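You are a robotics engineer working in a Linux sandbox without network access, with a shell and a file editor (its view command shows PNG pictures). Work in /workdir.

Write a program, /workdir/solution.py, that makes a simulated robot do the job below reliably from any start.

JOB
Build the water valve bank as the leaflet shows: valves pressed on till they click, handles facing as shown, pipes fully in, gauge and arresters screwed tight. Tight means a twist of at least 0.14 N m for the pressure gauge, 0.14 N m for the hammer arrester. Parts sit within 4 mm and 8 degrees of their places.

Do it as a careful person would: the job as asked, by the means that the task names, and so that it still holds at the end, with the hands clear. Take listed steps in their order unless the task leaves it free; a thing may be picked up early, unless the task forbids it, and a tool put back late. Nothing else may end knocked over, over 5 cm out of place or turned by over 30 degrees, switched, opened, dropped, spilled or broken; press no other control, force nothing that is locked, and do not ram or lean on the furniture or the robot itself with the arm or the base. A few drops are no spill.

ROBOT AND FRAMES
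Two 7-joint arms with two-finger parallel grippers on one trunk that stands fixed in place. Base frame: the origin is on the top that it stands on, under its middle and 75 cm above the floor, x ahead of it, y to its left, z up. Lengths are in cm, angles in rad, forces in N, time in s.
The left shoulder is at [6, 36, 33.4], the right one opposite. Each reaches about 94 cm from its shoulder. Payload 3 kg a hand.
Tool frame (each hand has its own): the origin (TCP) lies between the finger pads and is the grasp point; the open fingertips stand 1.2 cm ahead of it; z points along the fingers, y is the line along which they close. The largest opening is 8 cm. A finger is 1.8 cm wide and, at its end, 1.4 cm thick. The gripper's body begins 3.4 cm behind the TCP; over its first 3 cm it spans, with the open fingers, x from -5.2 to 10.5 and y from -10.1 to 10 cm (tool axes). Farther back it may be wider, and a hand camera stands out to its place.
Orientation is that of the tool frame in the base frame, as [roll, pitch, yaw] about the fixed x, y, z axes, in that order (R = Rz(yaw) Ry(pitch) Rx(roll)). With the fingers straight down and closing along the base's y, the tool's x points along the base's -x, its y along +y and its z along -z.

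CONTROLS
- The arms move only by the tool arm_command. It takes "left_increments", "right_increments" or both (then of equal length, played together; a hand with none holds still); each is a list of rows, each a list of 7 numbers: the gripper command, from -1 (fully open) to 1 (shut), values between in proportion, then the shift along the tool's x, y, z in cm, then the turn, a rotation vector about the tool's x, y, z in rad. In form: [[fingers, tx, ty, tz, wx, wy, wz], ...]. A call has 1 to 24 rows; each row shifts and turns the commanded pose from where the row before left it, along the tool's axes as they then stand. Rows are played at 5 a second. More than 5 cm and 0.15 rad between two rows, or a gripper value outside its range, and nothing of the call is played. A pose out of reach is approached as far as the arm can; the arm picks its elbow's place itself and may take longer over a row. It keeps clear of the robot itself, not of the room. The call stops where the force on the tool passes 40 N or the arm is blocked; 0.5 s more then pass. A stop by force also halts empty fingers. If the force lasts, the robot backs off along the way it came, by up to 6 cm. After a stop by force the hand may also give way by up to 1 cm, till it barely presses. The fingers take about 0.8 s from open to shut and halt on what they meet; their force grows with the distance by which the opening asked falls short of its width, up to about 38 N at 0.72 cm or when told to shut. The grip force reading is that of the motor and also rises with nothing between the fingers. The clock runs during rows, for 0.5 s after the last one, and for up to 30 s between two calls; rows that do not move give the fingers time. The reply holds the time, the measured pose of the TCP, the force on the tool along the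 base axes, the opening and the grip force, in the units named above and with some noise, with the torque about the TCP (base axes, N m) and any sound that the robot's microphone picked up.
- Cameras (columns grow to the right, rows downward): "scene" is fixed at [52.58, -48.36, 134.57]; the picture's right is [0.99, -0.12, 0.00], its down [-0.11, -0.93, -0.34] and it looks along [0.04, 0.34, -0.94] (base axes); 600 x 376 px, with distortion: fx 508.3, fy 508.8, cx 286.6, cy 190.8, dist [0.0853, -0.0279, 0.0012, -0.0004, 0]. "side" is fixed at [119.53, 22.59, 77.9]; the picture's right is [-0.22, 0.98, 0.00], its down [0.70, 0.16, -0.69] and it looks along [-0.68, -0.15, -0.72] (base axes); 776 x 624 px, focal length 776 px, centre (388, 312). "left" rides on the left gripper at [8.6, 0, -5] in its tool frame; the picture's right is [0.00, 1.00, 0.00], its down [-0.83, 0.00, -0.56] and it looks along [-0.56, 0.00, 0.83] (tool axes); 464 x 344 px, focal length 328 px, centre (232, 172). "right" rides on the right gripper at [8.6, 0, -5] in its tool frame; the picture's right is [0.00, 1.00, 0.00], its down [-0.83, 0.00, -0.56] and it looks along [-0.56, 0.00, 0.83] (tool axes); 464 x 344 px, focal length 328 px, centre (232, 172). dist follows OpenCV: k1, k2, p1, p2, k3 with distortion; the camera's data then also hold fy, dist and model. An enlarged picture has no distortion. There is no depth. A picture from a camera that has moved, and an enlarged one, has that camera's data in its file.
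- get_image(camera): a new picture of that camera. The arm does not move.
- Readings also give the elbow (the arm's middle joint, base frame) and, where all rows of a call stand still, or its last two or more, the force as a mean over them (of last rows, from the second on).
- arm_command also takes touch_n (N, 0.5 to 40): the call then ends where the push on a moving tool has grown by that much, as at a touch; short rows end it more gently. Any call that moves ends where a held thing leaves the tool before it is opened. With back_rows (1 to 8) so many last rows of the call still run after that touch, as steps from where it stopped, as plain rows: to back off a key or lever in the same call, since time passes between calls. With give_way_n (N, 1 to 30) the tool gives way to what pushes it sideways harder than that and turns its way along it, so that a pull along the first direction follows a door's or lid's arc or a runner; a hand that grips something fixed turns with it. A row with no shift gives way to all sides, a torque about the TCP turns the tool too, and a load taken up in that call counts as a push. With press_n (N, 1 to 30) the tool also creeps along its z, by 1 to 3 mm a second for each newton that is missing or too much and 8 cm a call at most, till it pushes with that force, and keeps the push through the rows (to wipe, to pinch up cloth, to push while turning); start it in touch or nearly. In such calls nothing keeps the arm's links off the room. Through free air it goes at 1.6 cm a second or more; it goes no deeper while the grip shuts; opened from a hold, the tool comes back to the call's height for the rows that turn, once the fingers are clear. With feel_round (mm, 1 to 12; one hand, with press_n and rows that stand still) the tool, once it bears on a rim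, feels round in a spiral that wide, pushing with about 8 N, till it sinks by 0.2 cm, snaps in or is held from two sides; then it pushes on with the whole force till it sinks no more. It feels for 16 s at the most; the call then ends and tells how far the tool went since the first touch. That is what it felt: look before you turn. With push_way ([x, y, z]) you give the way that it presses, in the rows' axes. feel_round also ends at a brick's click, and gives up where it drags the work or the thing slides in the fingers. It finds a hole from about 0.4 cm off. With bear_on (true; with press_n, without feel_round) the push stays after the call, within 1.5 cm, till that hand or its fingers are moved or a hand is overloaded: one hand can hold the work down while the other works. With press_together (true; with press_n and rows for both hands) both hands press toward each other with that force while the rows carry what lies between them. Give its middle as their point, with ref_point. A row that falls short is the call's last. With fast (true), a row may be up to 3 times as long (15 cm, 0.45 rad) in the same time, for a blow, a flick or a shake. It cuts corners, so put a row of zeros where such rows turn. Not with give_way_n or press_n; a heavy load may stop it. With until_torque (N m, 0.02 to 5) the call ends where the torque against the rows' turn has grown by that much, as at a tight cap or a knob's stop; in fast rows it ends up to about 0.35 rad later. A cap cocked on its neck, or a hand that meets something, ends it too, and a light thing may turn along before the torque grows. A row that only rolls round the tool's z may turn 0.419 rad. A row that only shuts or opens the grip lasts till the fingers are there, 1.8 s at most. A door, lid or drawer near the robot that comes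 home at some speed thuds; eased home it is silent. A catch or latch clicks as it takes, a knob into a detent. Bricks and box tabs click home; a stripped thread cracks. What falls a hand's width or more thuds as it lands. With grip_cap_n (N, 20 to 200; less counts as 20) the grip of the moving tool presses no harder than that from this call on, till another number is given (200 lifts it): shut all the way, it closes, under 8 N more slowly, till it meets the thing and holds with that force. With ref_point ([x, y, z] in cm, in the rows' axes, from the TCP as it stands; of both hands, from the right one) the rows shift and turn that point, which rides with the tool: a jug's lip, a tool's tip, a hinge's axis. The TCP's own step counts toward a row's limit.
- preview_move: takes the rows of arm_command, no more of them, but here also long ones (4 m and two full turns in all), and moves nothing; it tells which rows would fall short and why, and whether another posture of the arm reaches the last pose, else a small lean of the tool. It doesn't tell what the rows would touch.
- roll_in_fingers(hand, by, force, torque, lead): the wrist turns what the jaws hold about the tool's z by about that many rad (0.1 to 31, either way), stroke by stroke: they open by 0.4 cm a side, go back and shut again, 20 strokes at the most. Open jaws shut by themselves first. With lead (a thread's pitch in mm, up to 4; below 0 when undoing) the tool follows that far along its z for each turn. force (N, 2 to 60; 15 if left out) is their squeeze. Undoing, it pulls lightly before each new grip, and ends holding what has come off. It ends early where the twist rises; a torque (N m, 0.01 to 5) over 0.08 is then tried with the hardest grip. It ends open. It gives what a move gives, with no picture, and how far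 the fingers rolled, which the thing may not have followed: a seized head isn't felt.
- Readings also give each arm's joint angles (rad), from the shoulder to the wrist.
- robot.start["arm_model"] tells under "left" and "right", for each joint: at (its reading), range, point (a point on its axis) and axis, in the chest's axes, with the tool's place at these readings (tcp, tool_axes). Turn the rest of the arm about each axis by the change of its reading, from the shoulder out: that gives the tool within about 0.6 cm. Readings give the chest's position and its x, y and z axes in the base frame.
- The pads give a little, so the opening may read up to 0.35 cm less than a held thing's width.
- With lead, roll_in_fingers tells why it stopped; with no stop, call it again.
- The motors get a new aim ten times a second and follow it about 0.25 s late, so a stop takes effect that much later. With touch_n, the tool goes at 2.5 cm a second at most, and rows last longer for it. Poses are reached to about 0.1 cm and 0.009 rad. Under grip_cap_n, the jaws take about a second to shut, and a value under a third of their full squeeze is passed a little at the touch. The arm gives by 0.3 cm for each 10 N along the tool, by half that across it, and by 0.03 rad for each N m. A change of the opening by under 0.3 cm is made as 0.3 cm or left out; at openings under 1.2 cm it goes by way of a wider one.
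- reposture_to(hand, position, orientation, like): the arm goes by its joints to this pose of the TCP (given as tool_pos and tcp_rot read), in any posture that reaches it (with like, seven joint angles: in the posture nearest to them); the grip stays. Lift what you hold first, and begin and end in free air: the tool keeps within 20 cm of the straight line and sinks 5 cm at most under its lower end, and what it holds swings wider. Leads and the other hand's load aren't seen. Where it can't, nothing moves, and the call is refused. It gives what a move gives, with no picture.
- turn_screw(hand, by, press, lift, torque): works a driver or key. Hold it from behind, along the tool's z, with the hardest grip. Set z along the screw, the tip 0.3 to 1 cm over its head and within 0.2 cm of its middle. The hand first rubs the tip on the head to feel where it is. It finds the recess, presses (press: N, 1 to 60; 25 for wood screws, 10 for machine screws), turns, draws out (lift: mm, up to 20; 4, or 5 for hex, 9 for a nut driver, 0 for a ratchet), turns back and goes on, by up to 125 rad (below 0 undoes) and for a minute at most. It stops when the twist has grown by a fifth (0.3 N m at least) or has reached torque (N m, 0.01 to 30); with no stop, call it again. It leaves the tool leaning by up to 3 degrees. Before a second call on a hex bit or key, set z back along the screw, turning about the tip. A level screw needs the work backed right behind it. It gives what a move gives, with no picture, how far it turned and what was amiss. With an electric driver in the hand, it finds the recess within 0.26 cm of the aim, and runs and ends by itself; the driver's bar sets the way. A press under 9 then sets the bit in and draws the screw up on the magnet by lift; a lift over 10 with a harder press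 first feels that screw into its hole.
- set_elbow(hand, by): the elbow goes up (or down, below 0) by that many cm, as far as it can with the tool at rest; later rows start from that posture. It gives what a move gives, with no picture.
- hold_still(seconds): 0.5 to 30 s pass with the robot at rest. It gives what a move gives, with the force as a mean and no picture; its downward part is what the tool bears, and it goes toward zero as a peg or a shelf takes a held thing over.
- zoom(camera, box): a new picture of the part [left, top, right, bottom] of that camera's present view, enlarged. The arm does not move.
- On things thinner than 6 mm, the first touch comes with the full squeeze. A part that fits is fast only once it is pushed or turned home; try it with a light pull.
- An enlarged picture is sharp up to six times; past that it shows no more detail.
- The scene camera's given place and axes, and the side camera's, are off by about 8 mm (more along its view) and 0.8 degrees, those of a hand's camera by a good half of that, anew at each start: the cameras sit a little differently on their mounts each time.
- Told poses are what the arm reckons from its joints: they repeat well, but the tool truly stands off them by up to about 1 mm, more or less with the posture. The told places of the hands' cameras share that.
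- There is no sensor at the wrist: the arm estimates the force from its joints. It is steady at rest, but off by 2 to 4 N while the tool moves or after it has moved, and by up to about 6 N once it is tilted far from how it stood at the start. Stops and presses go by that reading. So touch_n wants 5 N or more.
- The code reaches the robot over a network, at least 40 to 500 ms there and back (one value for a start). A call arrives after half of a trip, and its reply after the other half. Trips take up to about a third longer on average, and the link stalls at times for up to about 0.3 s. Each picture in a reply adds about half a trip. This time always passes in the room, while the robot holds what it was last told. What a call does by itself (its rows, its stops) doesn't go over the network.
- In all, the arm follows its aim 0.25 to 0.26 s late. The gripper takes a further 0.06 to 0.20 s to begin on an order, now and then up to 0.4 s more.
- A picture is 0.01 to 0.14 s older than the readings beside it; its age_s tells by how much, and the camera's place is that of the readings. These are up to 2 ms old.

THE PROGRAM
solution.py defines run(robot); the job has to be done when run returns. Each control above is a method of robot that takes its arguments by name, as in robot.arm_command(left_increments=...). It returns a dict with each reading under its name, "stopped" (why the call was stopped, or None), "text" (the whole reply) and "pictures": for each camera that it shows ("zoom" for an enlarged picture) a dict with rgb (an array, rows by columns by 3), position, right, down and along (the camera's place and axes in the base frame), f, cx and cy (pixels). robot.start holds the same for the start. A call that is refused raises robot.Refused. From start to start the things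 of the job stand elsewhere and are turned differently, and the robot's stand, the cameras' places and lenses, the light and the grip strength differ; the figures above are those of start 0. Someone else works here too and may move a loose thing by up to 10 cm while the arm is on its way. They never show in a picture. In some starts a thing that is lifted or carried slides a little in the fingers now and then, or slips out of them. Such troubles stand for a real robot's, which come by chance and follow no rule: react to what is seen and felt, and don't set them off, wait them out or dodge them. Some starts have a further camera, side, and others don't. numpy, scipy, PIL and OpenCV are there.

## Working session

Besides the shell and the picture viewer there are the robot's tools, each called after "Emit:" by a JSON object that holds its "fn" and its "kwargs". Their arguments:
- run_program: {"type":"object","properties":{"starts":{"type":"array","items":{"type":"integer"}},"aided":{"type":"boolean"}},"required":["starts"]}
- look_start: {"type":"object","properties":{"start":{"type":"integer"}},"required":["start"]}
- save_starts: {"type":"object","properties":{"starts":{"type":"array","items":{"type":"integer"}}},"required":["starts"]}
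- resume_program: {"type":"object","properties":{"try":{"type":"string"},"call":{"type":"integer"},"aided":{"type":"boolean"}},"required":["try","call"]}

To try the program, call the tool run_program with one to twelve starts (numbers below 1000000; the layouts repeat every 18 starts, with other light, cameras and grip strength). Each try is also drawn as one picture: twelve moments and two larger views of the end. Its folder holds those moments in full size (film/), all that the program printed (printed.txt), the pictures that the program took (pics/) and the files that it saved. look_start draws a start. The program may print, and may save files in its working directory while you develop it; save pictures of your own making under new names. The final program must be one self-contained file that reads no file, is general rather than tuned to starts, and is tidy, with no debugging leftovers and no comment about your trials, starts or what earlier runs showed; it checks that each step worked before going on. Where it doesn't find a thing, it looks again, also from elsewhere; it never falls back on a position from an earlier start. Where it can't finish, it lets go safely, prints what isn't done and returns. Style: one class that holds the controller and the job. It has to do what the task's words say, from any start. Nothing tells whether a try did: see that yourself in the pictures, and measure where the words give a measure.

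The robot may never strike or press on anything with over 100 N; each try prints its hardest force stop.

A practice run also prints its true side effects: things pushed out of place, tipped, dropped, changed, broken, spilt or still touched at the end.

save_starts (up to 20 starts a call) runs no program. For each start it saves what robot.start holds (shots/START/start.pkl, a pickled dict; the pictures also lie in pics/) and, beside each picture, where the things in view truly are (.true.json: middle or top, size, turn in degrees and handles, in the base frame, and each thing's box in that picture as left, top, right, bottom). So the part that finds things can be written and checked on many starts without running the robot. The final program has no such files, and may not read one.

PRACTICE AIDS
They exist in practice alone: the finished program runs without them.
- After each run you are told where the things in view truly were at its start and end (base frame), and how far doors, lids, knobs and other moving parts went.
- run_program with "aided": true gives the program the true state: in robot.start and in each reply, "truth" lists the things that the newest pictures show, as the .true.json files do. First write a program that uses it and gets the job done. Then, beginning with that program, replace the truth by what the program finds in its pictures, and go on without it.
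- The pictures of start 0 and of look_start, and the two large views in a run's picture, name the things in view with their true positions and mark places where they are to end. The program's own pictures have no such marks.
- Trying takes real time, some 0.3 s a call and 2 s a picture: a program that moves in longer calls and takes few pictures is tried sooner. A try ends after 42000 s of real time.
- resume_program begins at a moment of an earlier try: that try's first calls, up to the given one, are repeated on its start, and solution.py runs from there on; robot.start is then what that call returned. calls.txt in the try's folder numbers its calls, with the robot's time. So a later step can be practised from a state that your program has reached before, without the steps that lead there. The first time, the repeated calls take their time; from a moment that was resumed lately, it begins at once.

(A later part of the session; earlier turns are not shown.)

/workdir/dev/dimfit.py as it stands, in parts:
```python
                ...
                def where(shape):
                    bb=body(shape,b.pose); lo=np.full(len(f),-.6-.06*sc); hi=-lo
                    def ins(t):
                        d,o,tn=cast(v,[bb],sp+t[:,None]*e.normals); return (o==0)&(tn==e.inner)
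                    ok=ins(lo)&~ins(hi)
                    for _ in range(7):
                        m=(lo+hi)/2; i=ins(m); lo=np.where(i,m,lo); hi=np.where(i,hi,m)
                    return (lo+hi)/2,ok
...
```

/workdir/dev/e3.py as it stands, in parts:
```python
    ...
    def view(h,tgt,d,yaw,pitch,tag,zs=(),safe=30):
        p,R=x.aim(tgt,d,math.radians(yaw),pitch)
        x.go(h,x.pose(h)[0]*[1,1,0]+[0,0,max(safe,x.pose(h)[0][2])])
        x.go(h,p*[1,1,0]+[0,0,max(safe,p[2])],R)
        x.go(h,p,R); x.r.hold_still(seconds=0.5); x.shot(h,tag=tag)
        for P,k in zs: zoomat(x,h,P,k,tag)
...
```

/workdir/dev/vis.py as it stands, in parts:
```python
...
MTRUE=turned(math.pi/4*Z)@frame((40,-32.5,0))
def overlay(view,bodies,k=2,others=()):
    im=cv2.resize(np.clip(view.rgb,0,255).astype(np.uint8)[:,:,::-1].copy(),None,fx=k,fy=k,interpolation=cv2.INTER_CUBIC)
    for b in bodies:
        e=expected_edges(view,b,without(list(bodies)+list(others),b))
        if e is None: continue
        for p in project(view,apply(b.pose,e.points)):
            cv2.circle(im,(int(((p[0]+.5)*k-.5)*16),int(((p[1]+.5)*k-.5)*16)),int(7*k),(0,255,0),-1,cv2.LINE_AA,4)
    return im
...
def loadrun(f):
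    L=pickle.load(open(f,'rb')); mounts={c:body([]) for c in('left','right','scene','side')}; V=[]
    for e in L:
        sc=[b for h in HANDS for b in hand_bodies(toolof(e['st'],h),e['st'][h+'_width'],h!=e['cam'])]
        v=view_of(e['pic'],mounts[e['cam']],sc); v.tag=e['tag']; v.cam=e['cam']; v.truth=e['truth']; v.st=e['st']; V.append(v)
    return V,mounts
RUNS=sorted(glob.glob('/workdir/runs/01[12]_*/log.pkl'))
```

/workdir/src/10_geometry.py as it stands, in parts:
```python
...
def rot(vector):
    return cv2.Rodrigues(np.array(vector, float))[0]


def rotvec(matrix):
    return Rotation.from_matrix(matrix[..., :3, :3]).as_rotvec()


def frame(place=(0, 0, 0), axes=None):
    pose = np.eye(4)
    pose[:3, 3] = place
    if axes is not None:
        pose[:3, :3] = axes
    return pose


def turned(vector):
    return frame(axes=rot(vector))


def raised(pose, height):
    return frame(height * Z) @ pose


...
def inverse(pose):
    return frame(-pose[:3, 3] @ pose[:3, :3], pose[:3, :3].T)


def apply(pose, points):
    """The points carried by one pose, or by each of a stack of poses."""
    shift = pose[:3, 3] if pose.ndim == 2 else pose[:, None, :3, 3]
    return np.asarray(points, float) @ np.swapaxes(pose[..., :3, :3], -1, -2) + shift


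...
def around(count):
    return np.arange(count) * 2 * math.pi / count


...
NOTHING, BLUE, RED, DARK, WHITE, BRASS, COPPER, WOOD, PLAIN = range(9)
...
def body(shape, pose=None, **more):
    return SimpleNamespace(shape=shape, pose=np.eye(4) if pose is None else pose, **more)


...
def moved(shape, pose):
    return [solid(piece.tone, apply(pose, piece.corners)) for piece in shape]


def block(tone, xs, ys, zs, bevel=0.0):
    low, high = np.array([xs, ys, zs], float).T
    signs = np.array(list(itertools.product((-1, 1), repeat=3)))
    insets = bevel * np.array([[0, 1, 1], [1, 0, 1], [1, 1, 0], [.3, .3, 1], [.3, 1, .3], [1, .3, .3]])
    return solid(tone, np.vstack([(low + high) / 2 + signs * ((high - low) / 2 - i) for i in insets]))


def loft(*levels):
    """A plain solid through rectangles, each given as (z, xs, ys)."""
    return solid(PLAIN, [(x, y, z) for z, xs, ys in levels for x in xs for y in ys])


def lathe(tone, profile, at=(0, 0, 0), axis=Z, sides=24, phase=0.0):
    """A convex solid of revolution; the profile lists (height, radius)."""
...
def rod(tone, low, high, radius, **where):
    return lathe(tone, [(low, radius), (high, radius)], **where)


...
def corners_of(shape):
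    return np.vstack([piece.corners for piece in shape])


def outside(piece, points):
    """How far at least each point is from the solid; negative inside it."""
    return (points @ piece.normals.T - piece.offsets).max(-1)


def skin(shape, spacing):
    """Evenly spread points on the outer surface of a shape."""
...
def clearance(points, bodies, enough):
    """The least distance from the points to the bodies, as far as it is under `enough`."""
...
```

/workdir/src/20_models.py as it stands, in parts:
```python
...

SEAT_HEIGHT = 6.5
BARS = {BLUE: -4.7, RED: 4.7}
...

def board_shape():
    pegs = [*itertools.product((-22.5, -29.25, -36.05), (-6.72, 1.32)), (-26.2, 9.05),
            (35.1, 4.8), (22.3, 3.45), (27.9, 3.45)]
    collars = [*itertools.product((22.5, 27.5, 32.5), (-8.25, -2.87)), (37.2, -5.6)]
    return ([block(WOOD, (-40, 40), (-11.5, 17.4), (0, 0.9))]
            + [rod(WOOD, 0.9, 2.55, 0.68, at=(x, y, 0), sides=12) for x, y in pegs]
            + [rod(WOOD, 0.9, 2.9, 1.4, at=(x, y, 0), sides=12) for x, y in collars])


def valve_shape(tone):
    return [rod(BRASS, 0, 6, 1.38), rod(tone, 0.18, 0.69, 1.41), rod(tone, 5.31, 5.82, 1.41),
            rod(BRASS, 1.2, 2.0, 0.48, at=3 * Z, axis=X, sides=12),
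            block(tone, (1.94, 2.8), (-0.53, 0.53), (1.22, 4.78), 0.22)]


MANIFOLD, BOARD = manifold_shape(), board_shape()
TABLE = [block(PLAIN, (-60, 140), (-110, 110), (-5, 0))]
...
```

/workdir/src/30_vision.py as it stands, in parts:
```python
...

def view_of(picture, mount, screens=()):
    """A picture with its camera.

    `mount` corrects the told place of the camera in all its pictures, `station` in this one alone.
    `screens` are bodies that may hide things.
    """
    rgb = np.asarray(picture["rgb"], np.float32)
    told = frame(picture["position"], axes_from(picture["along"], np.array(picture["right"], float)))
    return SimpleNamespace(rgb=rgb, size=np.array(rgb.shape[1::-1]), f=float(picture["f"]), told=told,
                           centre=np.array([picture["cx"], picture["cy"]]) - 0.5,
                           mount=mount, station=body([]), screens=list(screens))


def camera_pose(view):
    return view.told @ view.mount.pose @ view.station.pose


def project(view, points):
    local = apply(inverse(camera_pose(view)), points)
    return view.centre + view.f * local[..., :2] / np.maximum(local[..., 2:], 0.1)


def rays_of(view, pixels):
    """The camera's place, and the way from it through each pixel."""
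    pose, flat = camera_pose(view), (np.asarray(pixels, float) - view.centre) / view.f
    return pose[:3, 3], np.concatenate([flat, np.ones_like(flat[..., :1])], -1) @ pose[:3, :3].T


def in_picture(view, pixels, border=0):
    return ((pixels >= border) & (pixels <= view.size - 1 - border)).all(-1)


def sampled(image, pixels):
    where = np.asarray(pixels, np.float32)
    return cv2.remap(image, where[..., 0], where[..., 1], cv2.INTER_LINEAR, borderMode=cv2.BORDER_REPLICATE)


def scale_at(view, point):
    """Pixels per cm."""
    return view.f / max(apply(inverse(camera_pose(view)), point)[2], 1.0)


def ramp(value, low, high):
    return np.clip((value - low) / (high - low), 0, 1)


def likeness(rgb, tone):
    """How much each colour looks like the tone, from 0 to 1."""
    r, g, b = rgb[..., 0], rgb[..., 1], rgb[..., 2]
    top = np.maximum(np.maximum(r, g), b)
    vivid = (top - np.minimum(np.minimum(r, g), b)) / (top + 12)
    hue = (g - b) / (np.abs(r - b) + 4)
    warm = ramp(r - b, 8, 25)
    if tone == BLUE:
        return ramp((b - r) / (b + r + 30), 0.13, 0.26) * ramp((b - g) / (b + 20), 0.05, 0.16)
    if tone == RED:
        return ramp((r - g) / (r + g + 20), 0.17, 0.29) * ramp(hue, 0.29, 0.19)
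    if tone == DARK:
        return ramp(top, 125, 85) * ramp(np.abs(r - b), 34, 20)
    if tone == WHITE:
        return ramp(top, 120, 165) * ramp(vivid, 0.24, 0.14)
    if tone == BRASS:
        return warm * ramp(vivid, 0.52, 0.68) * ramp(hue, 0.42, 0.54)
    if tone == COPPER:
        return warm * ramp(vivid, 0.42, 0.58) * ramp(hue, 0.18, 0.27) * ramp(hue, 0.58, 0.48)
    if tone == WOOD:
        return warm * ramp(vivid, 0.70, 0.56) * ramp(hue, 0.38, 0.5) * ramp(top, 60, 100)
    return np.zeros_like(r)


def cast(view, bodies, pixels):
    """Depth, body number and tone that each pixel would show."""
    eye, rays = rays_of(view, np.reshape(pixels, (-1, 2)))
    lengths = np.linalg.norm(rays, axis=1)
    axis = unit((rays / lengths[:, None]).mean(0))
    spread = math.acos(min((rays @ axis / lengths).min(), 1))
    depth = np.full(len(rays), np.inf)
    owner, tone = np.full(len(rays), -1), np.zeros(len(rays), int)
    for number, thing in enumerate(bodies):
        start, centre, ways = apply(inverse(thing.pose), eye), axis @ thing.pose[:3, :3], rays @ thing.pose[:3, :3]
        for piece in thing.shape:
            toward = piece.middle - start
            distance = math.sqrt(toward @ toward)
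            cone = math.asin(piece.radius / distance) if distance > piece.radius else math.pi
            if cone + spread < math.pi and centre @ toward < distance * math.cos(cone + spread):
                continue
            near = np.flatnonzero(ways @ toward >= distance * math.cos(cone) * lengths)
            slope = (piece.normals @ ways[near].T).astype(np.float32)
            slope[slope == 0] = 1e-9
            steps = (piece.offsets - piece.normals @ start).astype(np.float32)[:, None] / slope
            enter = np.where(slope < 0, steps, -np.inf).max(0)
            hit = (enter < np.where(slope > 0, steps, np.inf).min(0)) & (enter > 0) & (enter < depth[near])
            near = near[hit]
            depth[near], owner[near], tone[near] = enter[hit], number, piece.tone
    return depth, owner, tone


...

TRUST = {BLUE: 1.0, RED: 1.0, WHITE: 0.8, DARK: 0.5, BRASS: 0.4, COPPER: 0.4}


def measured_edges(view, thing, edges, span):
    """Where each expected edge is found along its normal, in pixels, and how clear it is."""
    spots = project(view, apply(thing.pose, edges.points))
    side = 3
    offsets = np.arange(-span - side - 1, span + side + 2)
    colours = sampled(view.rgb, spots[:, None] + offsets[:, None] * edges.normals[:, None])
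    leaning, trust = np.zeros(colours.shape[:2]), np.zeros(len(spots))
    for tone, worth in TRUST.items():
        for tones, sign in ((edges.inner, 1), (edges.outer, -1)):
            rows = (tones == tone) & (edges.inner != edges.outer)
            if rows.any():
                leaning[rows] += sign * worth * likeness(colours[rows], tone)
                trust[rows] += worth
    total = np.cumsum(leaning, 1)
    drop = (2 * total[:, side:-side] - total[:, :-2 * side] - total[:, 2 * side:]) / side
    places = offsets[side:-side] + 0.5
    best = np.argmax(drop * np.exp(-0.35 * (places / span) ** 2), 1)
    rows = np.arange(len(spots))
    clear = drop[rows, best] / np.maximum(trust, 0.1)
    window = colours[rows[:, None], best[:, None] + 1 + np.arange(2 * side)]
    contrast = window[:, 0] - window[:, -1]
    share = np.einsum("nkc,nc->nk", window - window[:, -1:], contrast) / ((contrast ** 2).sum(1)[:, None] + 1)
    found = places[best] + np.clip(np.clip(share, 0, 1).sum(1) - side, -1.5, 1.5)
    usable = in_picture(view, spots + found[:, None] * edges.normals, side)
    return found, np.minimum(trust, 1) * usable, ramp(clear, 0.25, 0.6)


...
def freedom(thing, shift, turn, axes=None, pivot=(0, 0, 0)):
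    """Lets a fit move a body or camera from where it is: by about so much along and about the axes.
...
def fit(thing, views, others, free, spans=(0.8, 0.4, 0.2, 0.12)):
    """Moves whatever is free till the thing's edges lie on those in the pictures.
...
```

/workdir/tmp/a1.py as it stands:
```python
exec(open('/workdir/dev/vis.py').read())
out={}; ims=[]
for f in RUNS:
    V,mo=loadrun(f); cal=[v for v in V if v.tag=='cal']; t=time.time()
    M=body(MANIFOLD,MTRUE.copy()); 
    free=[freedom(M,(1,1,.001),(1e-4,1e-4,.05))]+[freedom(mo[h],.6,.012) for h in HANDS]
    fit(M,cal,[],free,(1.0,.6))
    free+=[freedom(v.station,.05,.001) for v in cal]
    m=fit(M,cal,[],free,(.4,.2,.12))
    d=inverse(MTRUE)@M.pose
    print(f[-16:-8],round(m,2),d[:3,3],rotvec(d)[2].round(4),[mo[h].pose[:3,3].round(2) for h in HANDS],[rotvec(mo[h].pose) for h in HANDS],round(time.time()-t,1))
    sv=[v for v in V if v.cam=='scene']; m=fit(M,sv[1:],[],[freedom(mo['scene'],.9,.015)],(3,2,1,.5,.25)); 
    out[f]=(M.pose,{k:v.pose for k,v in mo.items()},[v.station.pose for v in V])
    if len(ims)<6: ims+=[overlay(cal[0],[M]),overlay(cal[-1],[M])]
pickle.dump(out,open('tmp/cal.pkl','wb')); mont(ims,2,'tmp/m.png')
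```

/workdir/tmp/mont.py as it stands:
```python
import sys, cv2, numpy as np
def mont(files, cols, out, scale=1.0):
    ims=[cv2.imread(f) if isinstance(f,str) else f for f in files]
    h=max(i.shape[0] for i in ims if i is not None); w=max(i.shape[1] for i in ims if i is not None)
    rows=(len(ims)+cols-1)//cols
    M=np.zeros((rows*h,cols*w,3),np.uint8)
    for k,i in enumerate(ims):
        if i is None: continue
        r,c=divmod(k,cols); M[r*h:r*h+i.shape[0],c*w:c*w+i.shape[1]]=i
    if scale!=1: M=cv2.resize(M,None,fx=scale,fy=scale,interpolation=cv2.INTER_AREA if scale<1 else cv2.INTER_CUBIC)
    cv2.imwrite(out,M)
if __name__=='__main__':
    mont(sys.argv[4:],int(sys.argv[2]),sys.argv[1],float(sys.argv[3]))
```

```bash
cd /workdir && python3 - <<'E'
s=open('src/20_models.py').read()
a=s.index('SEAT_HEIGHT = 6.5'); b=s.index('def board_shape')
s=s[:a]+'''BOARD_TOP, PLATE_TOP, SEAT_HEIGHT = 0.9, 2.17, 6.5
BARS = {RED: 4.65, BLUE: -4.65}
PORTS = {RED: (-13.55, -8.03, -2.5), BLUE: (-13.55, -8.03, -2.5, 3.02)}
GAUGE_STUD, END_STUD = 5.25, 13.3


def manifold_shape():
    shape = [block(DARK, (-17.25, 17.25), (-8.5, 8.5), (BOARD_TOP, PLATE_TOP), 0.2)]
    for tone, y in BARS.items():
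        bar = dict(at=(0, y, 4.25), axis=X)
        shape += [block(tone, (-2.55, 2.55), (y - 3.68, y - 2.2), (2.0, PLATE_TOP + 0.02)),
                  rod(COPPER, -15.8, 15.76, 1.38, **bar), rod(BRASS, -16.92, -15.8, 1.68, sides=6, **bar)]
        for x in (-10.79, 9.27):
            shape += [block(tone, (x - 0.72, x + 0.72), (y - 1.92, y + 1.92), (1.8, 4.53), 0.15),
                      rod(tone, x - 0.67, x + 0.67, 1.5, **bar)]
        for x in PORTS[tone]:
            shape += [rod(COPPER, 4.25, SEAT_HEIGHT, 1.14, at=(x, y, 0)),
                      lathe(COPPER, [(SEAT_HEIGHT, 0.74), (8.33, 0.74), (8.68, 0.6)], at=(x, y, 0))]
        for x in (END_STUD, GAUGE_STUD) if tone == RED else (END_STUD,):
            shape += [rod(BRASS, 5.1, SEAT_HEIGHT, 1.18, at=(x, y, 0), sides=6, phase=math.pi / 6),
                      rod(BRASS, SEAT_HEIGHT, 7.68, 0.54, at=(x, y, 0))]
    return shape


'''+s[b:s.index('MANIFOLD, BOARD =')]+'''def pipe_shape(tone):
    return [rod(tone, 0, 10, 0.75), rod(DARK, -0.01, 10.01, 0.44, sides=16)]


def gauge_shape():
    return [rod(WHITE, 4.7, 4.8, 2.3, sides=32), rod(PLAIN, 2.5, 4.75, 2.5, sides=32),
            rod(PLAIN, 1.6, 2.5, 0.7), rod(PLAIN, 0, 1.6, 1.17)]


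def arrester_shape():
    return [rod(WHITE, 4.49, 7.02, 1.22), rod(PLAIN, 0, 1.32, 1.14),
            lathe(COPPER, [(1.32, 0.8), (2.46, 1.2), (8.8, 1.2), (9.5, 0.8), (9.65, 0.4)])]


def resting(shape, *turns):
    """The pose in which the shape, turned in that order, rests on the level z = 0."""
    pose = np.eye(4)
    for turn in turns:
        pose = turned(turn) @ pose
    return raised(pose, -apply(pose, corners_of(shape))[:, 2].min())


def pattern(name, shape, anchors, rests, **more):
    """What it takes to find a shape in a picture.

    `anchors` numbers the solids whose tone gives it away; `rests` lists the poses it may rest in,
    each with the number of headings to try.
    """
    size = np.ptp(corners_of(shape), axis=0).max()
    return SimpleNamespace(name=name, shape=shape, skin=skin(shape, max(0.45, size / 35)), rests=rests,
                           key=shape[anchors[0]].tone, anchors=[shape[k].middle for k in anchors], **more)


def part(name, shape, anchors, rests, **more):
    low, high = corners_of(shape).min(0), corners_of(shape).max(0)
    return pattern(name, shape, anchors, [(resting(shape, *turns), count) for turns, count in rests],
                   length=high[2], middle=(low[2] + high[2]) / 2 * Z, **more)


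QUARTER = math.pi / 2
COLOUR_NAMES = {RED: "red", BLUE: "blue"}
VALVES = {tone: part(f"{colour} valve", valve_shape(tone), (4, 1), [((), 18), ((QUARTER * X, 0.3 * Y), 24)])
          for tone, colour in COLOUR_NAMES.items()}
PIPES = {tone: part(f"{colour} pipe", pipe_shape(tone), (0,), [((), 1), ((QUARTER * X,), 48)])
         for tone, colour in COLOUR_NAMES.items()}
GAUGE = part("gauge", gauge_shape(), (0,), [((), 1), ((1.15 * X,), 18)])
ARRESTER = part("arrester", arrester_shape(), (0,), [((), 1), ((QUARTER * X,), 36)])
BOARD = board_shape()
MANIFOLD = pattern("manifold", manifold_shape(), (1,), [(np.eye(4), 90)])
SHEET = pattern("leaflet", moved([block(WHITE, (-21.3, 21.3), (0, 0.3), (0, 32))], turned(-math.pi / 6 * X)),
                (0,), [(np.eye(4), 60)])
LEAFLET_STAND = [loft((0, (-21.5, 21.5), (0, 17)), (26, (-21.5, 21.5), (14.8, 17)), (28, (-20, 20), (16, 16.5)))]
TABLE = [block(PLAIN, (-60, 140), (-110, 110), (-5, 0))]


'''
open('src/20_models.py','w').write(s)
E
cat > src/35_search.py <<'E'
def key_pixels(view, kind, spacing):
    """Pixels that show the kind's key tone, about `spacing` apart."""
    likely = cv2.GaussianBlur(likeness(view.rgb, kind.key), (0, 0), 0.7)
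    peaks = cv2.dilate(likely, np.ones((spacing, spacing)))[::spacing, ::spacing]
    return np.argwhere(peaks > 0.5)[:, ::-1] * float(spacing)


def on_level(view, pixels, heights):
    eye, rays = rays_of(view, pixels)
    return eye + rays * ((heights - eye[2]) / np.minimum(rays[:, 2], -1e-3))[:, None]


def guesses(view, kind, pixels, levels, blur):
    """Resting poses that put an anchor of the kind on one of the pixels, with their scores, best first.

    A pose scores where the faces it turns to the camera show their tones, and loses where the key
    tone goes on past its outline. `levels` is the height of the ground under each pixel.
    """
    points, normals, tones = kind.skin
    shuffled = np.random.default_rng(0).permutation(len(points))
    groups = [(tone, TRUST[tone], shuffled[tones[shuffled] == tone][:90]) for tone in TRUST if tone in tones]
    maps = {tone: cv2.GaussianBlur(likeness(view.rgb, tone), (0, 0), blur) for tone, _, _ in groups}
    rim = shuffled[tones[shuffled] == kind.key]
    eye, total, found = camera_pose(view)[:3, 3], sum(worth for _, worth, _ in groups), []

    def shown(tone, places, weights):
        spots = project(view, places)
        values = np.where(in_picture(view, spots), sampled(maps[tone], spots), 0.3)
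        return (values * weights).sum(1) / (weights.sum(1) + 0.5)

    for (rest, count), anchor in itertools.product(kind.rests, kind.anchors):
        spots = on_level(view, pixels, levels + apply(rest, anchor)[2])
        toward = (eye - spots) / np.linalg.norm(eye - spots, axis=1)[:, None]
        for angle in around(count):
            axes = rot(angle * Z) @ rest[:3, :3]
            offsets, ways = (points - anchor) @ axes.T, normals @ axes.T
            score = np.zeros(len(spots))
            for tone, worth, chosen in groups:
                chosen = chosen[(ways[chosen] @ toward.T).max(1) > 0.2]
                if len(chosen):
                    score += worth / total * shown(tone, spots[:, None] + offsets[chosen],
                                                   np.maximum(toward @ ways[chosen].T, 0))
            edge = rim[np.abs(ways[rim] @ toward.T).min(1) < 0.4][:40]
            if len(edge):
                score -= 0.6 * shown(kind.key, spots[:, None] + offsets[edge] + 0.6 * ways[edge],
                                     np.abs(toward @ ways[edge].T) < 0.4)
            found += [(score[k], frame(spots[k] - axes @ anchor, axes), pixels[k])
                      for k in np.argsort(-score)[:25] if score[k] > 0.1]
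    return sorted(found, key=lambda guess: -guess[0])


E
cat > tmp/a3.py <<'E'
exec(open('/workdir/dev/vis.py').read())
ims=[]
for f in RUNS:
    V,mo=loadrun(f)
    for v in V:
        if v.tag!='whole' or (v.cam!='scene' and 'start100' not in f and 'start117' not in f): continue
        t=time.time(); px=key_pixels(v,MANIFOLD,2); P=on_level(v,px,np.full(len(px),2.)); px=px[(np.abs(P[:,:2]-(50,0))<60).all(1)]
        G=guesses(v,MANIFOLD,px,np.zeros(len(px)),1.5); t1=time.time()
        res=[]
        for g in G[:3]:
            M=body(MANIFOLD.shape,g[1].copy()); m=fit(M,[v],[],[freedom(M,(3,3,.001),(1e-4,1e-4,.1))],(2,1,.5)); d=inverse(MTRUE)@M.pose
            res.append((round(g[0],2),round(m,2),d[:2,3].round(1),rotvec(d)[2].round(2)))
        print(f[-16:-8],v.cam,len(px),res,round(t1-t,1),round(time.time()-t1,1))
        M=body(MANIFOLD.shape,MTRUE.copy()); fit(M,[v],[],[freedom(mo[v.cam],.9,.015)],(4,3,2,1,.5))
        t=time.time(); px=key_pixels(v,SHEET,6); P=on_level(v,px,np.full(len(px),14.)); px=px[(np.abs(P[:,:2]-(40,20))<45).all(1)]
        G=guesses(v,SHEET,px,np.zeros(len(px)),2); res=[]; B=[]
        for g in G[:3]:
            S=body(SHEET.shape,g[1].copy()); m=fit(S,[v],[],[freedom(S,(3,3,.001),(1e-4,1e-4,.1))],(3,2,1,.5)); d=inverse(MTRUE)@S.pose; B.append(S)
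            res.append((round(g[0],2),round(m,2),d[:2,3].round(1),rotvec(d)[2].round(2)))
        print('    sheet',len(px),res,round(time.time()-t,1))
        if v.cam=='scene':
            im=overlay(v,[M]+B[:1],1); ims.append(im)
mont(ims,3,'tmp/m.png')
E
python3 tmp/a3.py | sed 's/np.float64//g;s/array//g'
```

```text
start100 scene 254 [((0.32), (0.79), ([-0.9,  0.9]), (-0.0)), ((0.29), (0.79), ([-0.9,  0.9]), (-0.0)), ((0.29), (0.78), ([-0.9,  0.9]), (-0.0))] 0.6 0.3
    sheet 1134 [((0.87), (0.1), ([-42.5,   7.4]), (2.86)), ((0.85), (0.12), ([-42.5,   7.5]), (2.85)), ((0.85), (0.1), ([-42.1,  -6.2]), (0.24))] 0.9
start100 side 487 [((0.37), (0.39), ([0.8, 1.3]), (0.01)), ((0.37), (0.39), ([0.8, 1.3]), (0.01)), ((0.36), (0.39), ([0.8, 1.3]), (0.01))] 1.1 0.3
    sheet 3166 [((0.98), (0.04), ([27.6, 48.6]), (-1.64)), ((0.98), (0.03), ([19. , 50.9]), (-1.99)), ((0.98), (0.05), ([28.2, 49.6]), (-1.67))] 2.6
start112 scene 198 [((0.35), (0.86), ([-2.9,  0.5]), (0.01)), ((0.32), (0.86), ([-2.9,  0.5]), (0.01)), ((0.31), (0.86), ([-2.9,  0.5]), (0.01))] 0.5 0.3
    sheet 1201 [((0.89), (0.23), ([-2.1, 57.6]), (1.32)), ((0.89), (0.25), ([-1.8, 60.5]), (1.38)), ((0.87), (0.25), ([-1.9, 60.5]), (1.38))] 0.9
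start114 scene 457 [((0.39), (0.8), ([ 0.1, -0.1]), (0.02)), ((0.38), (0.8), ([ 0.1, -0.1]), (0.02)), ((0.38), (0.8), ([ 0.2, -0.1]), (0.02))] 1.2 0.3
    sheet 1024 [((0.6), (0.07), ([-41.3,  11.1]), (1.32)), ((0.59), (0.08), ([-41.5,  10.6]), (1.29)), ((0.57), (0.13), ([-49.4,  16.5]), (-3.1))] 0.7
start116 scene 234 [((0.26), (0.82), ([0.9, 2.1]), (-0.0)), ((0.25), (0.82), ([0.9, 2.1]), (-0.0)), ((0.25), (0.82), ([0.9, 2.1]), (-0.0))] 0.5 0.3
    sheet 1830 [((0.95), (0.12), ([-27.5,   3.4]), (1.67)), ((0.95), (0.03), ([-10.9, -19.5]), (2.43)), ((0.95), (0.14), ([-27.8,   4. ]), (1.69))] 1.4
start117 scene 178 [((0.38), (0.9), ([2.6, 0.6]), (0.0)), ((0.35), (0.9), ([2.6, 0.6]), (0.0)), ((0.34), (0.9), ([2.6, 0.6]), (0.0))] 0.4 0.3
    sheet 1397 [((0.89), (0.18), ([-21.1,  41.3]), (-1.72)), ((0.88), (0.15), ([-59.4,   4.6]), (0.33)), ((0.88), (0.07), ([ 17.7, -35.4]), (-0.21))] 0.9
start117 side 1724 [((0.5), (0.82), ([0.7, 0.4]), (0.0)), ((0.5), (0.81), ([0.7, 0.4]), (0.0)), ((0.49), (0.81), ([0.7, 0.4]), (0.0))] 3.5 0.3
    sheet 1969 [((0.88), (0.12), ([-48.9,   7.4]), (-2.34)), ((0.88), (0.11), ([-8.6, 58.3]), (1.95)), ((0.88), (0.08), ([-48.1,  11.7]), (-2.51))] 1.4
start119 scene 566 [((0.41), (0.87), ([ 0.7, -0.4]), (0.01)), ((0.4), (0.87), ([ 0.7, -0.4]), (0.01)), ((0.4), (0.87), ([ 0.7, -0.4]), (0.01))] 1.4 0.3
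    sheet 2227 [((0.85), (0.14), ([-49.4,  16.1]), (-3.11)), ((0.83), (0.12), ([-49.2,  16.2]), (-3.12)), ((0.83), (0.1), ([-49.2,  16.3]), (-3.12))] 1.6
start120 scene 382 [((0.3), (0.83), ([ 0.2, -0.8]), (-0.0)), ((0.3), (0.83), ([ 0.2, -0.8]), (-0.0)), ((0.3), (0.82), ([ 0.2, -0.8]), (-0.0))] 0.8 0.3
    sheet 2065 [((0.9), (0.23), ([-11.4, -11.6]), (3.14)), ((0.9), (0.25), ([ -1.8, -11.6]), (-3.14)), ((0.9), (0.07), ([  0.9, -13.3]), (3.05))] 1.5
start122 scene 200 [((0.29), (0.88), ([0.6, 0.6]), (-0.0)), ((0.29), (0.88), ([0.6, 0.6]), (-0.0)), ((0.28), (0.88), ([0.6, 0.6]), (-0.0))] 0.5 0.3
    sheet 2065 [((0.93), (0.15), ([ 0.1, 47. ]), (1.98)), ((0.92), (0.14), ([ 0.2, 46.9]), (1.99)), ((0.91), (0.08), ([-15.7,  41.5]), (-1.21))] 1.6
start125 scene 296 [((0.28), (0.88), ([1.9, 0.2]), (0.0)), ((0.28), (0.88), ([1.9, 0.2]), (0.0)), ((0.27), (0.88), ([1.9, 0.2]), (0.0))] 0.7 0.3
    sheet 933 [((0.88), (0.13), ([-20.3, -30.5]), (0.01)), ((0.86), (0.08), ([-19.2, -32. ]), (0.14)), ((0.85), (0.12), ([-19.9, -30.9]), (0.04))] 0.7
```

View /workdir/tmp/m.png

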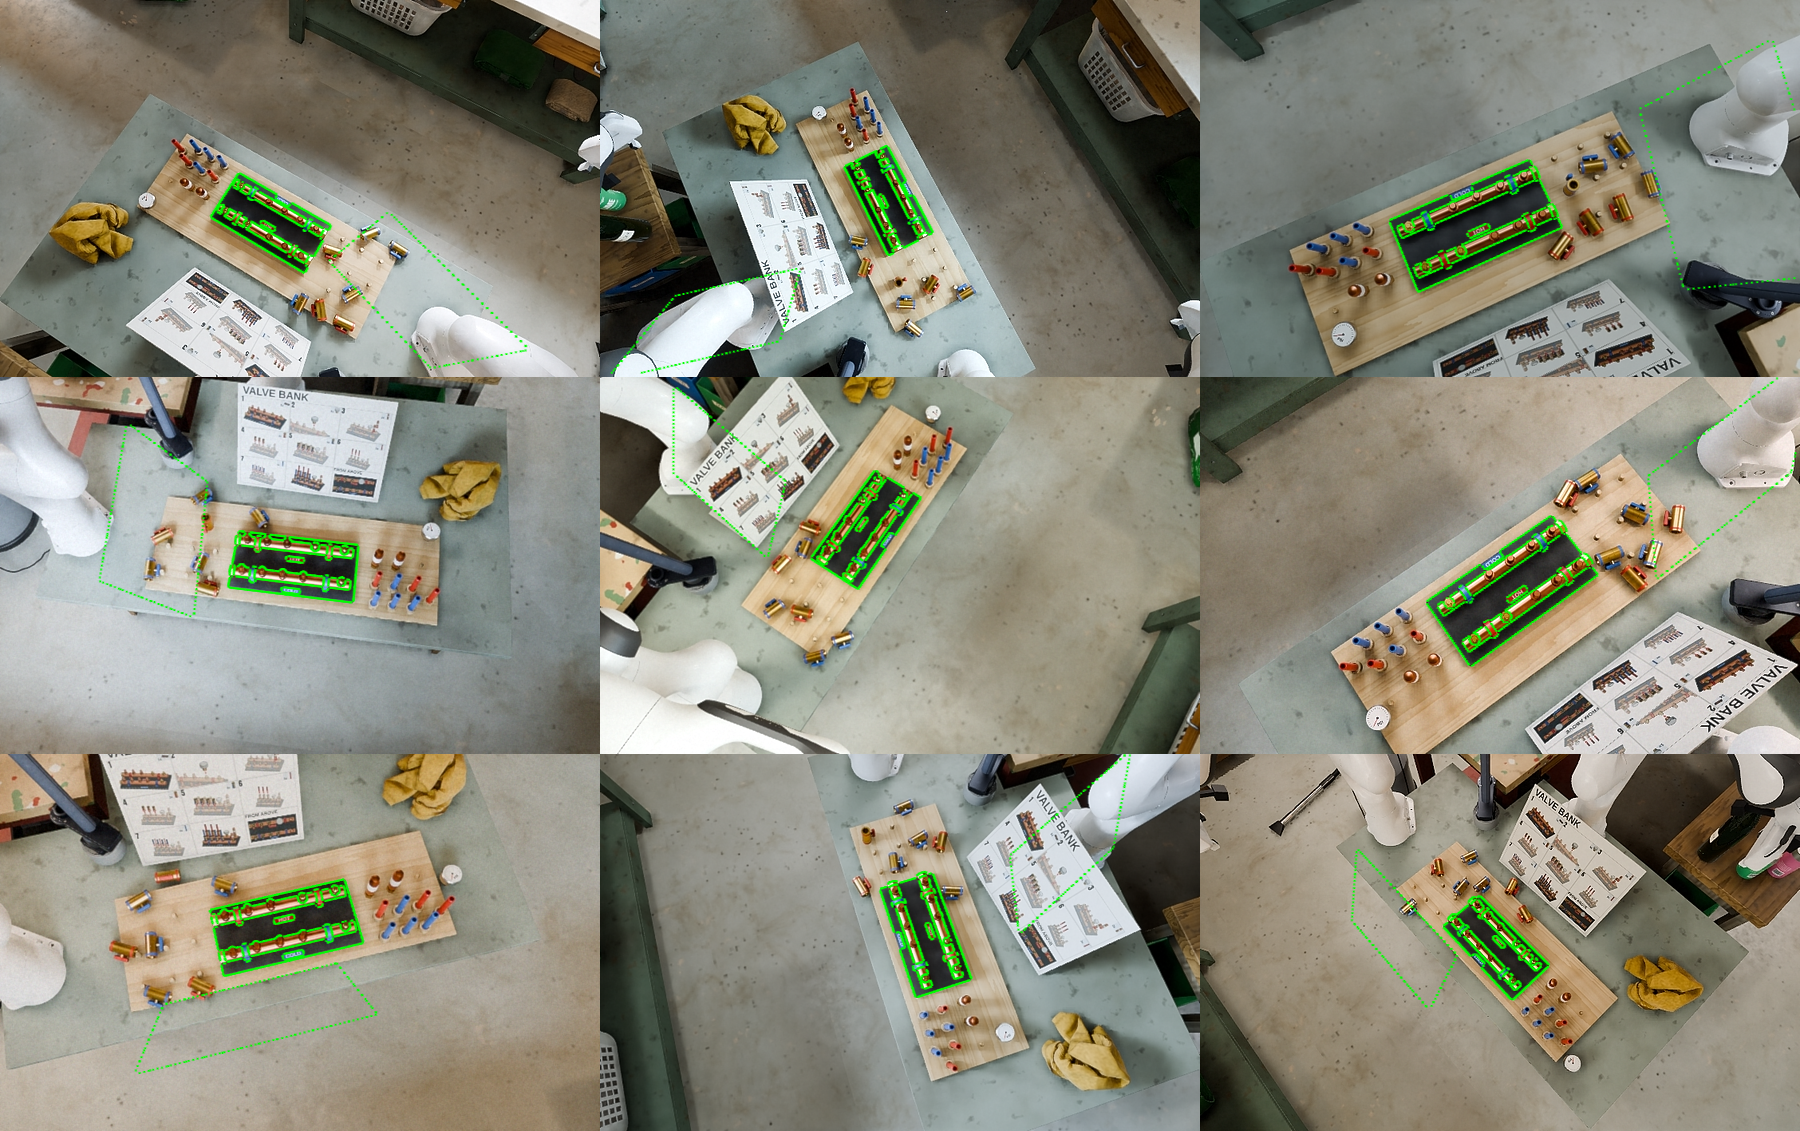

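```bash
cd /workdir && cat > dev/truth.py <<'E'
def calibrated(f):
    V,mo=loadrun(f); C=pickle.load(open('/workdir/tmp/cal.pkl','rb'))[f]
    for k in mo: mo[k].pose=C[1][k]
    return V,mo,C[0]
def kind_of(name):
    t=RED if 'red' in name else BLUE
    return VALVES[t] if 'valve' in name else PIPES[t] if 'pipe' in name else GAUGE if 'gauge' in name else ARRESTER
def centre_of(p): return apply(p.pose,p.kind.middle+(.7*X if 'valve' in p.kind.name else 0))
def all_truth(V):
    T=[]
    for v in V:
        for t in v.truth or []:
            if not any(u['name']==t['name'] and np.linalg.norm(np.subtract(u['centre'],t['centre']))<1 for u in T): T.append(t)
    if sum('arrester' in t['name'] for t in T)<2: T.append(dict(name='hammer arrester',centre=list(apply(MTRUE,(27.9,3.45,5.75))),tilt=0,yaw=45))
    return T
def upright_parts(T):
    return [body(kind_of(t['name']).shape,frame(np.array(t['centre'])-kind_of(t['name']).middle),kind=kind_of(t['name'])) for t in T if 'valve' not in t['name']]
E
cat > tmp/a4.py <<'E'
exec(open('/workdir/dev/vis.py').read()); exec(open('/workdir/dev/truth.py').read())
S={k:[] for k in range(9)}; W=[]
for f in RUNS:
    V,mo,M=calibrated(f); T=all_truth(V); parts=upright_parts(T)
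    blobs=[body([rod(PLAIN,0,7,4.5)],frame([*t['centre'][:2],0])) for t in T if 'valve' in t['name']]
    B=[body(MANIFOLD.shape,M),body(BOARD,M),body([block(NOTHING,(-60,45),(-16,21),(-1,0))],M)]+parts+blobs
    for v in V:
        if v.cam=='side' or v.tag=='whole': continue
        g=np.stack(np.meshgrid(np.arange(0,v.size[0],3),np.arange(0,v.size[1],3)),-1)
        d,o,t=cast(v,B+v.screens,g); lab=(o*16+t).reshape(g.shape[:2]).astype(np.float32); t=t.reshape(lab.shape); o=o.reshape(lab.shape)
        ok=(cv2.erode(lab,np.ones((3,3)))==cv2.dilate(lab,np.ones((3,3))))&(o>=0); c=v.rgb[g[...,1],g[...,0]]
        for k in range(8):
            x=c[ok&(t==k)]
            if len(x)>5: S[k].append(x[np.random.randint(len(x),size=60)])
        for p in parts:
            if p.kind in (GAUGE,) or p.kind is ARRESTER:
                pass
        w=c[ok&(t==WHITE)]; tb=c[ok&(t==NOTHING)]
        if len(w)>10 and len(tb)>10: W.append((f[-11:-8],v.cam,v.tag[:10],np.median(w,0),np.median(tb,0),np.median(c[ok&(t==WOOD)],0)))
for w in W[::3]: print(*w)
names='table BLUE RED DARK WHITE BRASS COPPER WOOD'.split()
print('rows truth, cols likeness',names[1:])
for k in range(8):
    x=np.vstack(S[k]); print(names[k].ljust(7),np.array([likeness(x,t).mean() for t in range(1,8)]).round(2))
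pickle.dump(S,open('tmp/S.pkl','wb'))
ims=[]
col={0:(0,160,0),1:(255,0,0),2:(0,0,255),3:(0,0,0),4:(200,0,200),5:(0,200,200),6:(0,100,200),7:(130,130,130)}
a=np.full((600,900,3),255,np.uint8); b=a.copy()
for k in (7,0,3,6,5,4,2,1):
    x=np.vstack(S[k]); x=x[np.random.permutation(len(x))[:3000]]; r,g,bl=x.T; top=x.max(1); viv=(top-x.min(1))/(top+12); hue=np.arctan2(math.sqrt(3)*(g-bl),2*r-g-bl)
    for h,s,t in zip(hue,viv,top):
        cv2.circle(a,(int((np.degrees(h)+170)%360*3.5),int(590-s*590)),1,col[k],-1); cv2.circle(b,(int(t*3.4),int(590-s*590)),1,col[k],-1)
for d in range(-160,90,20): cv2.putText(a,str(d),(int((d+170)*3.5)-10,15),0,.4,(0,0,0))
mont([a,b],2,'tmp/m.png')
E
sed -i 's/if p.kind in (GAUGE,) or p.kind is ARRESTER:/if 0:/' tmp/a4.py; python3 tmp/a4.py
```

```text
100 scene tile [211.  211.5 213. ] [158. 169. 165.] [193. 171. 140.]
100 left near press [179. 186. 191.] [ 94. 106. 101.] [147. 128.  99.]
112 scene tile [208.  216.5 221. ] [109.  126.  122.5] [169. 149. 113.]
112 left far blue p [193. 197. 190.] [103. 115. 105.] [158. 138.  98.]
112 left near hamme [201. 205. 196.] [101. 114. 104.] [170. 149. 109.]
114 left far pressu [230. 231. 229.] [134. 144. 134.] [192. 164. 124.]
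114 left near blue  [147. 142. 132.] [135. 143. 134.] [153. 126.  88.]
116 left far pressu [211. 211. 210.] [119. 129. 122.] [175.5 149.  115. ]
116 left near blue  [215. 214. 213.] [150. 159. 155.] [188. 167. 137.]
117 left far pressu [204. 202. 198.] [105. 110.  96.] [158. 129.  89.]
117 left near blue  [168. 160. 150.] [139. 144. 132.] [153. 125.  88.]
119 scene tile [229.  222.  220.5] [138. 145. 137.] [201. 169. 132.]
119 left far blue p [248.  250.5 251.5] [171. 186. 181.] [199. 170. 123.]
119 left near hamme [224.5 221.5 221.5] [156.  170.  168.5] [196. 171. 134.]
120 left near press [209. 211. 214.] [124. 129. 117.] [179. 156. 128.]
120 left far hammer [210. 211. 212.] [148. 155. 145.] [203. 178. 146.]
122 left far pressu [224. 224. 225.] [143. 153. 146.] [179. 155. 120.]
122 left far hammer [217. 216. 217.] [149. 157. 151.] [184. 160. 128.]
125 left far blue p [211. 215. 212.] [150. 155. 144.] [174. 147. 108.]
rows truth, cols likeness ['BLUE', 'RED', 'DARK', 'WHITE', 'BRASS', 'COPPER', 'WOOD']
table   [0.   0.   0.08 0.67 0.   0.   0.07]
BLUE    [0.88 0.   0.02 0.04 0.   0.   0.  ]
RED     [0.   0.85 0.01 0.03 0.   0.06 0.  ]
DARK    [0.01 0.01 0.96 0.   0.   0.   0.01]
WHITE   [0.   0.   0.01 0.87 0.   0.01 0.18]
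BRASS   [0.   0.01 0.02 0.08 0.57 0.13 0.32]
COPPER  [0.   0.04 0.01 0.05 0.06 0.79 0.02]
WOOD    [0.   0.   0.   0.2  0.02 0.03 0.95]
```

View /workdir/tmp/m.png

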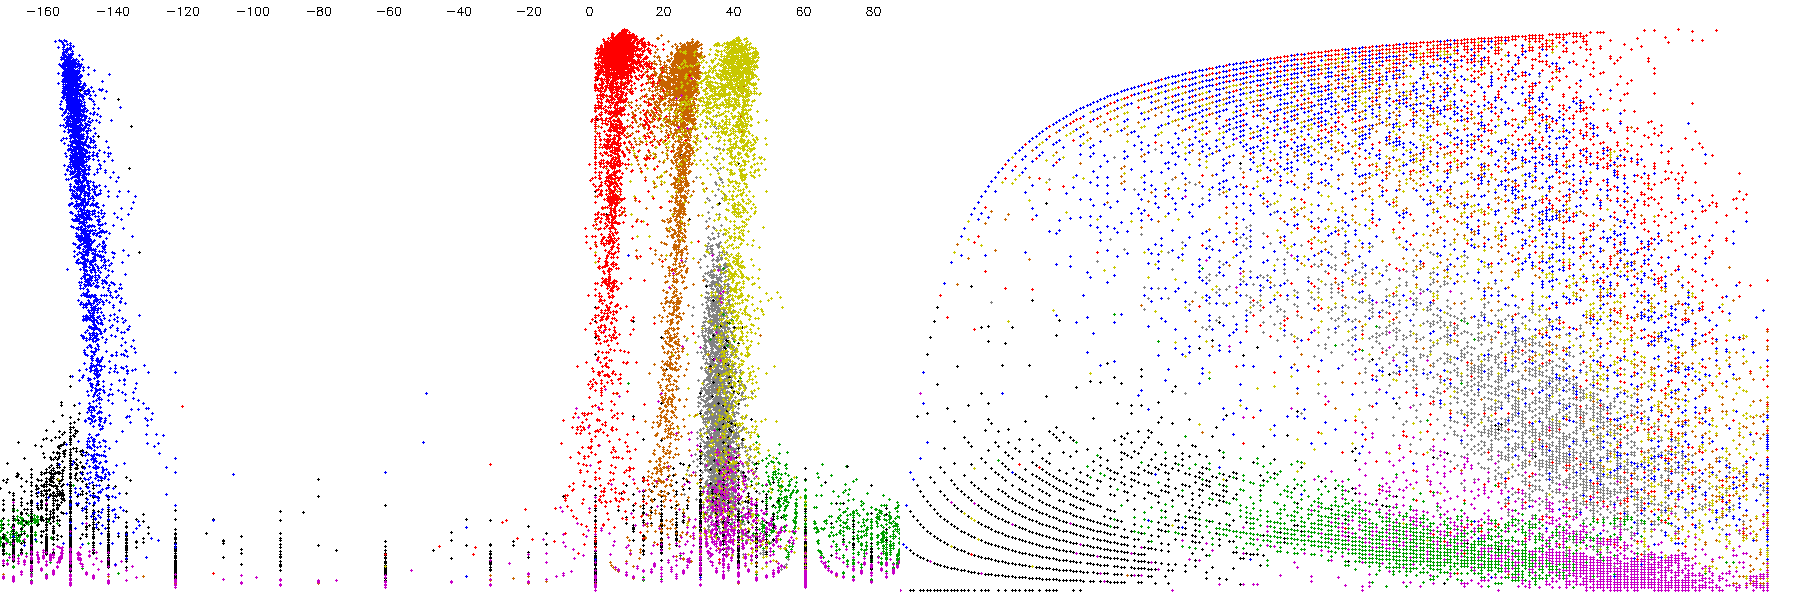

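```bash
cd /workdir && python3 - <<'E'
s=open('src/30_vision.py').read()
a=s.index('def likeness'); b=s.index('def cast')
s=s[:a]+'''def likeness(rgb, tone):
    """How much each colour looks like the tone, from 0 to about 1."""
    r, g, b = rgb[..., 0], rgb[..., 1], rgb[..., 2]
    top, least = np.maximum(np.maximum(r, g), b), np.minimum(np.minimum(r, g), b)
    vivid = (top - least) / (top + 12)
    if tone == DARK:
        return ramp(top, 125, 85) * ramp(np.abs(r - b), 34, 20)
    if tone == WHITE:
        greenish = np.maximum(g - (r + b) / 2, 0)
        return ramp(vivid, 0.26, 0.15) * (0.45 * ramp(top, 80, 130) + 0.75 * ramp(least - 4 * greenish, 120, 200))
    hue = np.degrees(np.arctan2(1.732 * (g - b), 2 * r - g - b))
    hues, vividness = TINTS[tone]
    if tone == BRASS:
        vivid = vivid + 0.03 * (hue - 37)
    return np.interp(hue, hues, (0, 1, 1, 0)).astype(np.float32) * ramp(vivid, *vividness)


'''+s[b:]
s=s.replace('''def view_of(''','''TINTS = {BLUE: ((-168, -158, -135, -125), (0.23, 0.4)), RED: ((-14, -5, 12, 19), (0.18, 0.36)),
         COPPER: ((13, 19, 29, 34), (0.25, 0.45)), BRASS: ((30, 35, 50, 58), (0.5, 0.68))}
TRUST = {BLUE: 1.0, RED: 1.0, WHITE: 0.8, DARK: 0.5, BRASS: 0.4, COPPER: 0.4}


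def view_of(''',1).replace('''TRUST = {BLUE: 1.0, RED: 1.0, WHITE: 0.8, DARK: 0.5, BRASS: 0.4, COPPER: 0.4}


def measured''','def measured')
open('src/30_vision.py','w').write(s)
s=open('src/20_models.py').read()
a=s.index('SHEET = pattern'); b=s.index('LEAFLET_STAND')
s=s[:a]+s[b:]
s=s.replace('LEAFLET_STAND','LEAFLET')
open('src/20_models.py','w').write(s)
s=open('src/35_search.py').read()
s+='''def ground_under(bank, points):
    """Height of the table, the board or the manifold's plate below each point."""
    local, heights = apply(inverse(bank.pose), points) * (1, 1, 0), np.zeros(len(points))
    for piece, top in ((BOARD[0], BOARD_TOP), (MANIFOLD.shape[0], PLATE_TOP)):
        heights[outside(piece, local + piece.middle[2] * Z) < 0] = top
    return heights


def middle_of(thing):
    return apply(thing.pose, thing.kind.middle)


def upright(thing):
    return abs(thing.pose[2, 2]) > 0.9


def settle(thing, views, others, spans=(0.8, 0.4, 0.2, 0.12), height=0.25):
    """Fits a resting part to the views; it may be off sideways much more than in height or tilt."""
    tilt = 0.03 if upright(thing) else 0.25
    free = freedom(thing, (1.5, 1.5, height), (tilt, tilt, 0.4), np.eye(4), thing.kind.middle)
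    return fit(thing, views, others, [free], spans)


def parts_in(view, kind, bank, known, tries):
    """Parts of the kind that the view shows and that are not yet known, the surest first."""
    centre = on_level(view, view.size[None] / 2, np.zeros(1))[0]
    scale = min(scale_at(view, centre), 25)
    pixels = key_pixels(view, kind, max(2, round(0.45 * scale)))
    if len(pixels):
        _, owner, tone = cast(view, view.screens + known, pixels)
        spots = on_level(view, pixels, np.full(len(pixels), 2.0))
        inside = (np.abs(apply(inverse(bank.pose), spots)[:, :2] - (0, 8)) < (60, 30)).all(1)
        keep = inside & (tone != kind.key) & ~np.isin(owner, range(len(view.screens)))
        pixels, spots = pixels[keep], spots[keep]
    if not len(pixels):
        return []
    tried, found = [], []
    for score, pose in guesses(view, kind, pixels, ground_under(bank, spots), max(0.7, 0.15 * scale)):
        ends = apply(pose, [kind.middle, *kind.anchors[:1]])
        if any(np.abs(ends - other).max() < 1.3 and abs(pose[:3, 2] @ axis) > 0.9 for other, axis in tried):
            continue
        if score < 0.25 or len(tried) == tries:
            break
        if clearance(apply(pose, kind.core), known, 0) < -0.4:
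            continue
        tried.append((ends, pose[:3, 2]))
        thing = body(kind.shape, pose, kind=kind, score=score)
        thing.match = settle(thing, [view], known)
        found.append(thing)
    return sorted(found, key=lambda thing: -thing.match - thing.score)


def leaflet_in(view, bank):
    """The leaflet, sought behind the board as the outline with the whitest inside; and how clear it is."""
    along, up = np.linspace(-20, 20, 21), np.linspace(1, 31, 16)
    rim = [(x, height, 0, way) for x in along for height, way in ((0, 1), (32, -1))]
    rim = np.array(rim + [(side * 21.3, height, -side, 0) for height in up for side in (-1, 1)])
    sheet = np.array([X, (0, 0.5, 0.866)])
    white = cv2.GaussianBlur(likeness(view.rgb, WHITE), (0, 0), 1.0)
    best = (0.0, None)
    for angle, y in itertools.product(np.arange(-0.6, 0.6, 0.03), np.arange(18, 36, 0.6)):
        poses = np.array([bank.pose @ frame((x, y, 0), rot(angle * Z)) for x in np.arange(-16, 16, 0.8)])
        inner, outer = (project(view, apply(poses, (rim[:, :2] + step * rim[:, 2:]) @ sheet)) for step in (0.6, -0.6))
        seen = in_picture(view, inner) & in_picture(view, outer)
        contrast = np.clip(sampled(white, inner) - sampled(white, outer), -0.1, 0.4) * np.minimum(sampled(white, inner), 1)
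        scores = (contrast * seen).sum(1) / (seen.sum(1) + 15)
        best = max(best, (scores.max(), poses[scores.argmax()]), key=lambda guess: guess[0])
    return best


'''
s=s.replace("frame(spots[k] - axes @ anchor, axes), pixels[k])","frame(spots[k] - axes @ anchor, axes))")
s=s.replace("return np.argwhere(peaks > 0.5)","return np.argwhere(peaks > (0.65 if kind.key == WHITE else 0.5))")
open('src/35_search.py','w').write(s)
s=open('src/20_models.py').read()
s=s.replace("middle=(low[2] + high[2]) / 2 * Z, **more)","middle=high[2] / 2 * Z, core=np.linspace(0.15, 0.85, 6)[:, None] * high[2] * Z, **more)")
s=s.replace("    low, high = corners_of(shape).min(0), corners_of(shape).max(0)\n","    high = corners_of(shape).max(0)\n")
open('src/20_models.py','w').write(s)
E
cat > tmp/a5.py <<'E'
exec(open('/workdir/dev/vis.py').read()); exec(open('/workdir/dev/truth.py').read())
C=pickle.load(open('tmp/cal.pkl','rb')); ims=[]
for f in RUNS:
    V,mo,M=calibrated(f); bank=body(MANIFOLD.shape,M)
    sv=[v for v in V if v.cam=='scene']; mo['scene'].pose=np.eye(4)
    m=fit(bank,sv[1:],[],[freedom(mo['scene'],.9,.015)],(4,3,2,1,.5,.25)); C[f][1]['scene']=mo['scene'].pose
    t=time.time(); s,p=leaflet_in(sv[0],bank); d=inverse(M)@p
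    print(f[-16:-8],round(m,2),round(s,2),d[:2,3].round(1),rotvec(d)[2].round(2),round(time.time()-t,1))
    im=sv[0].rgb.astype(np.uint8)[:,:,::-1].copy(); cv2.polylines(im,[project(sv[0],apply(p,[(-21.3,0,0),(21.3,0,0),(21.3,16,27.7),(-21.3,16,27.7)])).round().astype(np.int32)],True,(0,255,0)); ims.append(im)
pickle.dump(C,open('tmp/cal.pkl','wb')); mont(ims,3,'tmp/m.png',.8)
E
python3 tmp/a1.py | cut -c1-60; python3 tmp/a5.py
```

```text
start100 0.92 0.25 [-8.  24.6] -0.03 1.0
start112 0.89 0.23 [-1.6 23.4] -0.06 0.9
start114 0.89 0.12 [-0.8 23.4] 0.0 1.0
start116 0.9 0.24 [ 0.8 24.6] -0.03 0.9
start117 0.94 0.22 [-2.4 24. ] -0.03 1.0
start119 0.95 0.23 [-5.6 25.2] 0.0 0.9
start120 0.97 0.3 [-10.4  24. ] -0.06 0.9
start122 0.9 0.23 [ 0.8 24.6] 0.15 0.9
start125 0.94 0.19 [-2.4 24.6] 0.03 0.9Traceback (most recent call last):
  File "/workdir/tmp/a1.py", line 7, in <module>
    fit(M,cal,[],free,(1.0,.6))
    ~~~^^^^^^^^^^^^^^^^^^^^^^^^
  File "/workdir/src/30_vision.py", line 208, in fit
    sightings = [(view, edges) for view in views if (edges := expected_edges(view, thing, others))]
                                                              ~~~~~~~~~~~~~~^^^^^^^^^^^^^^^^^^^^^
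  File "/workdir/src/30_vision.py", line 113, in expected_edges
    grid = pixel_grid(view, thing, 9000 if len(thing.shape) > 10 else 1500)
                                           ~~~^^^^^^^^^^^^^
TypeError: object of type 'types.SimpleNamespace' has no len()
```

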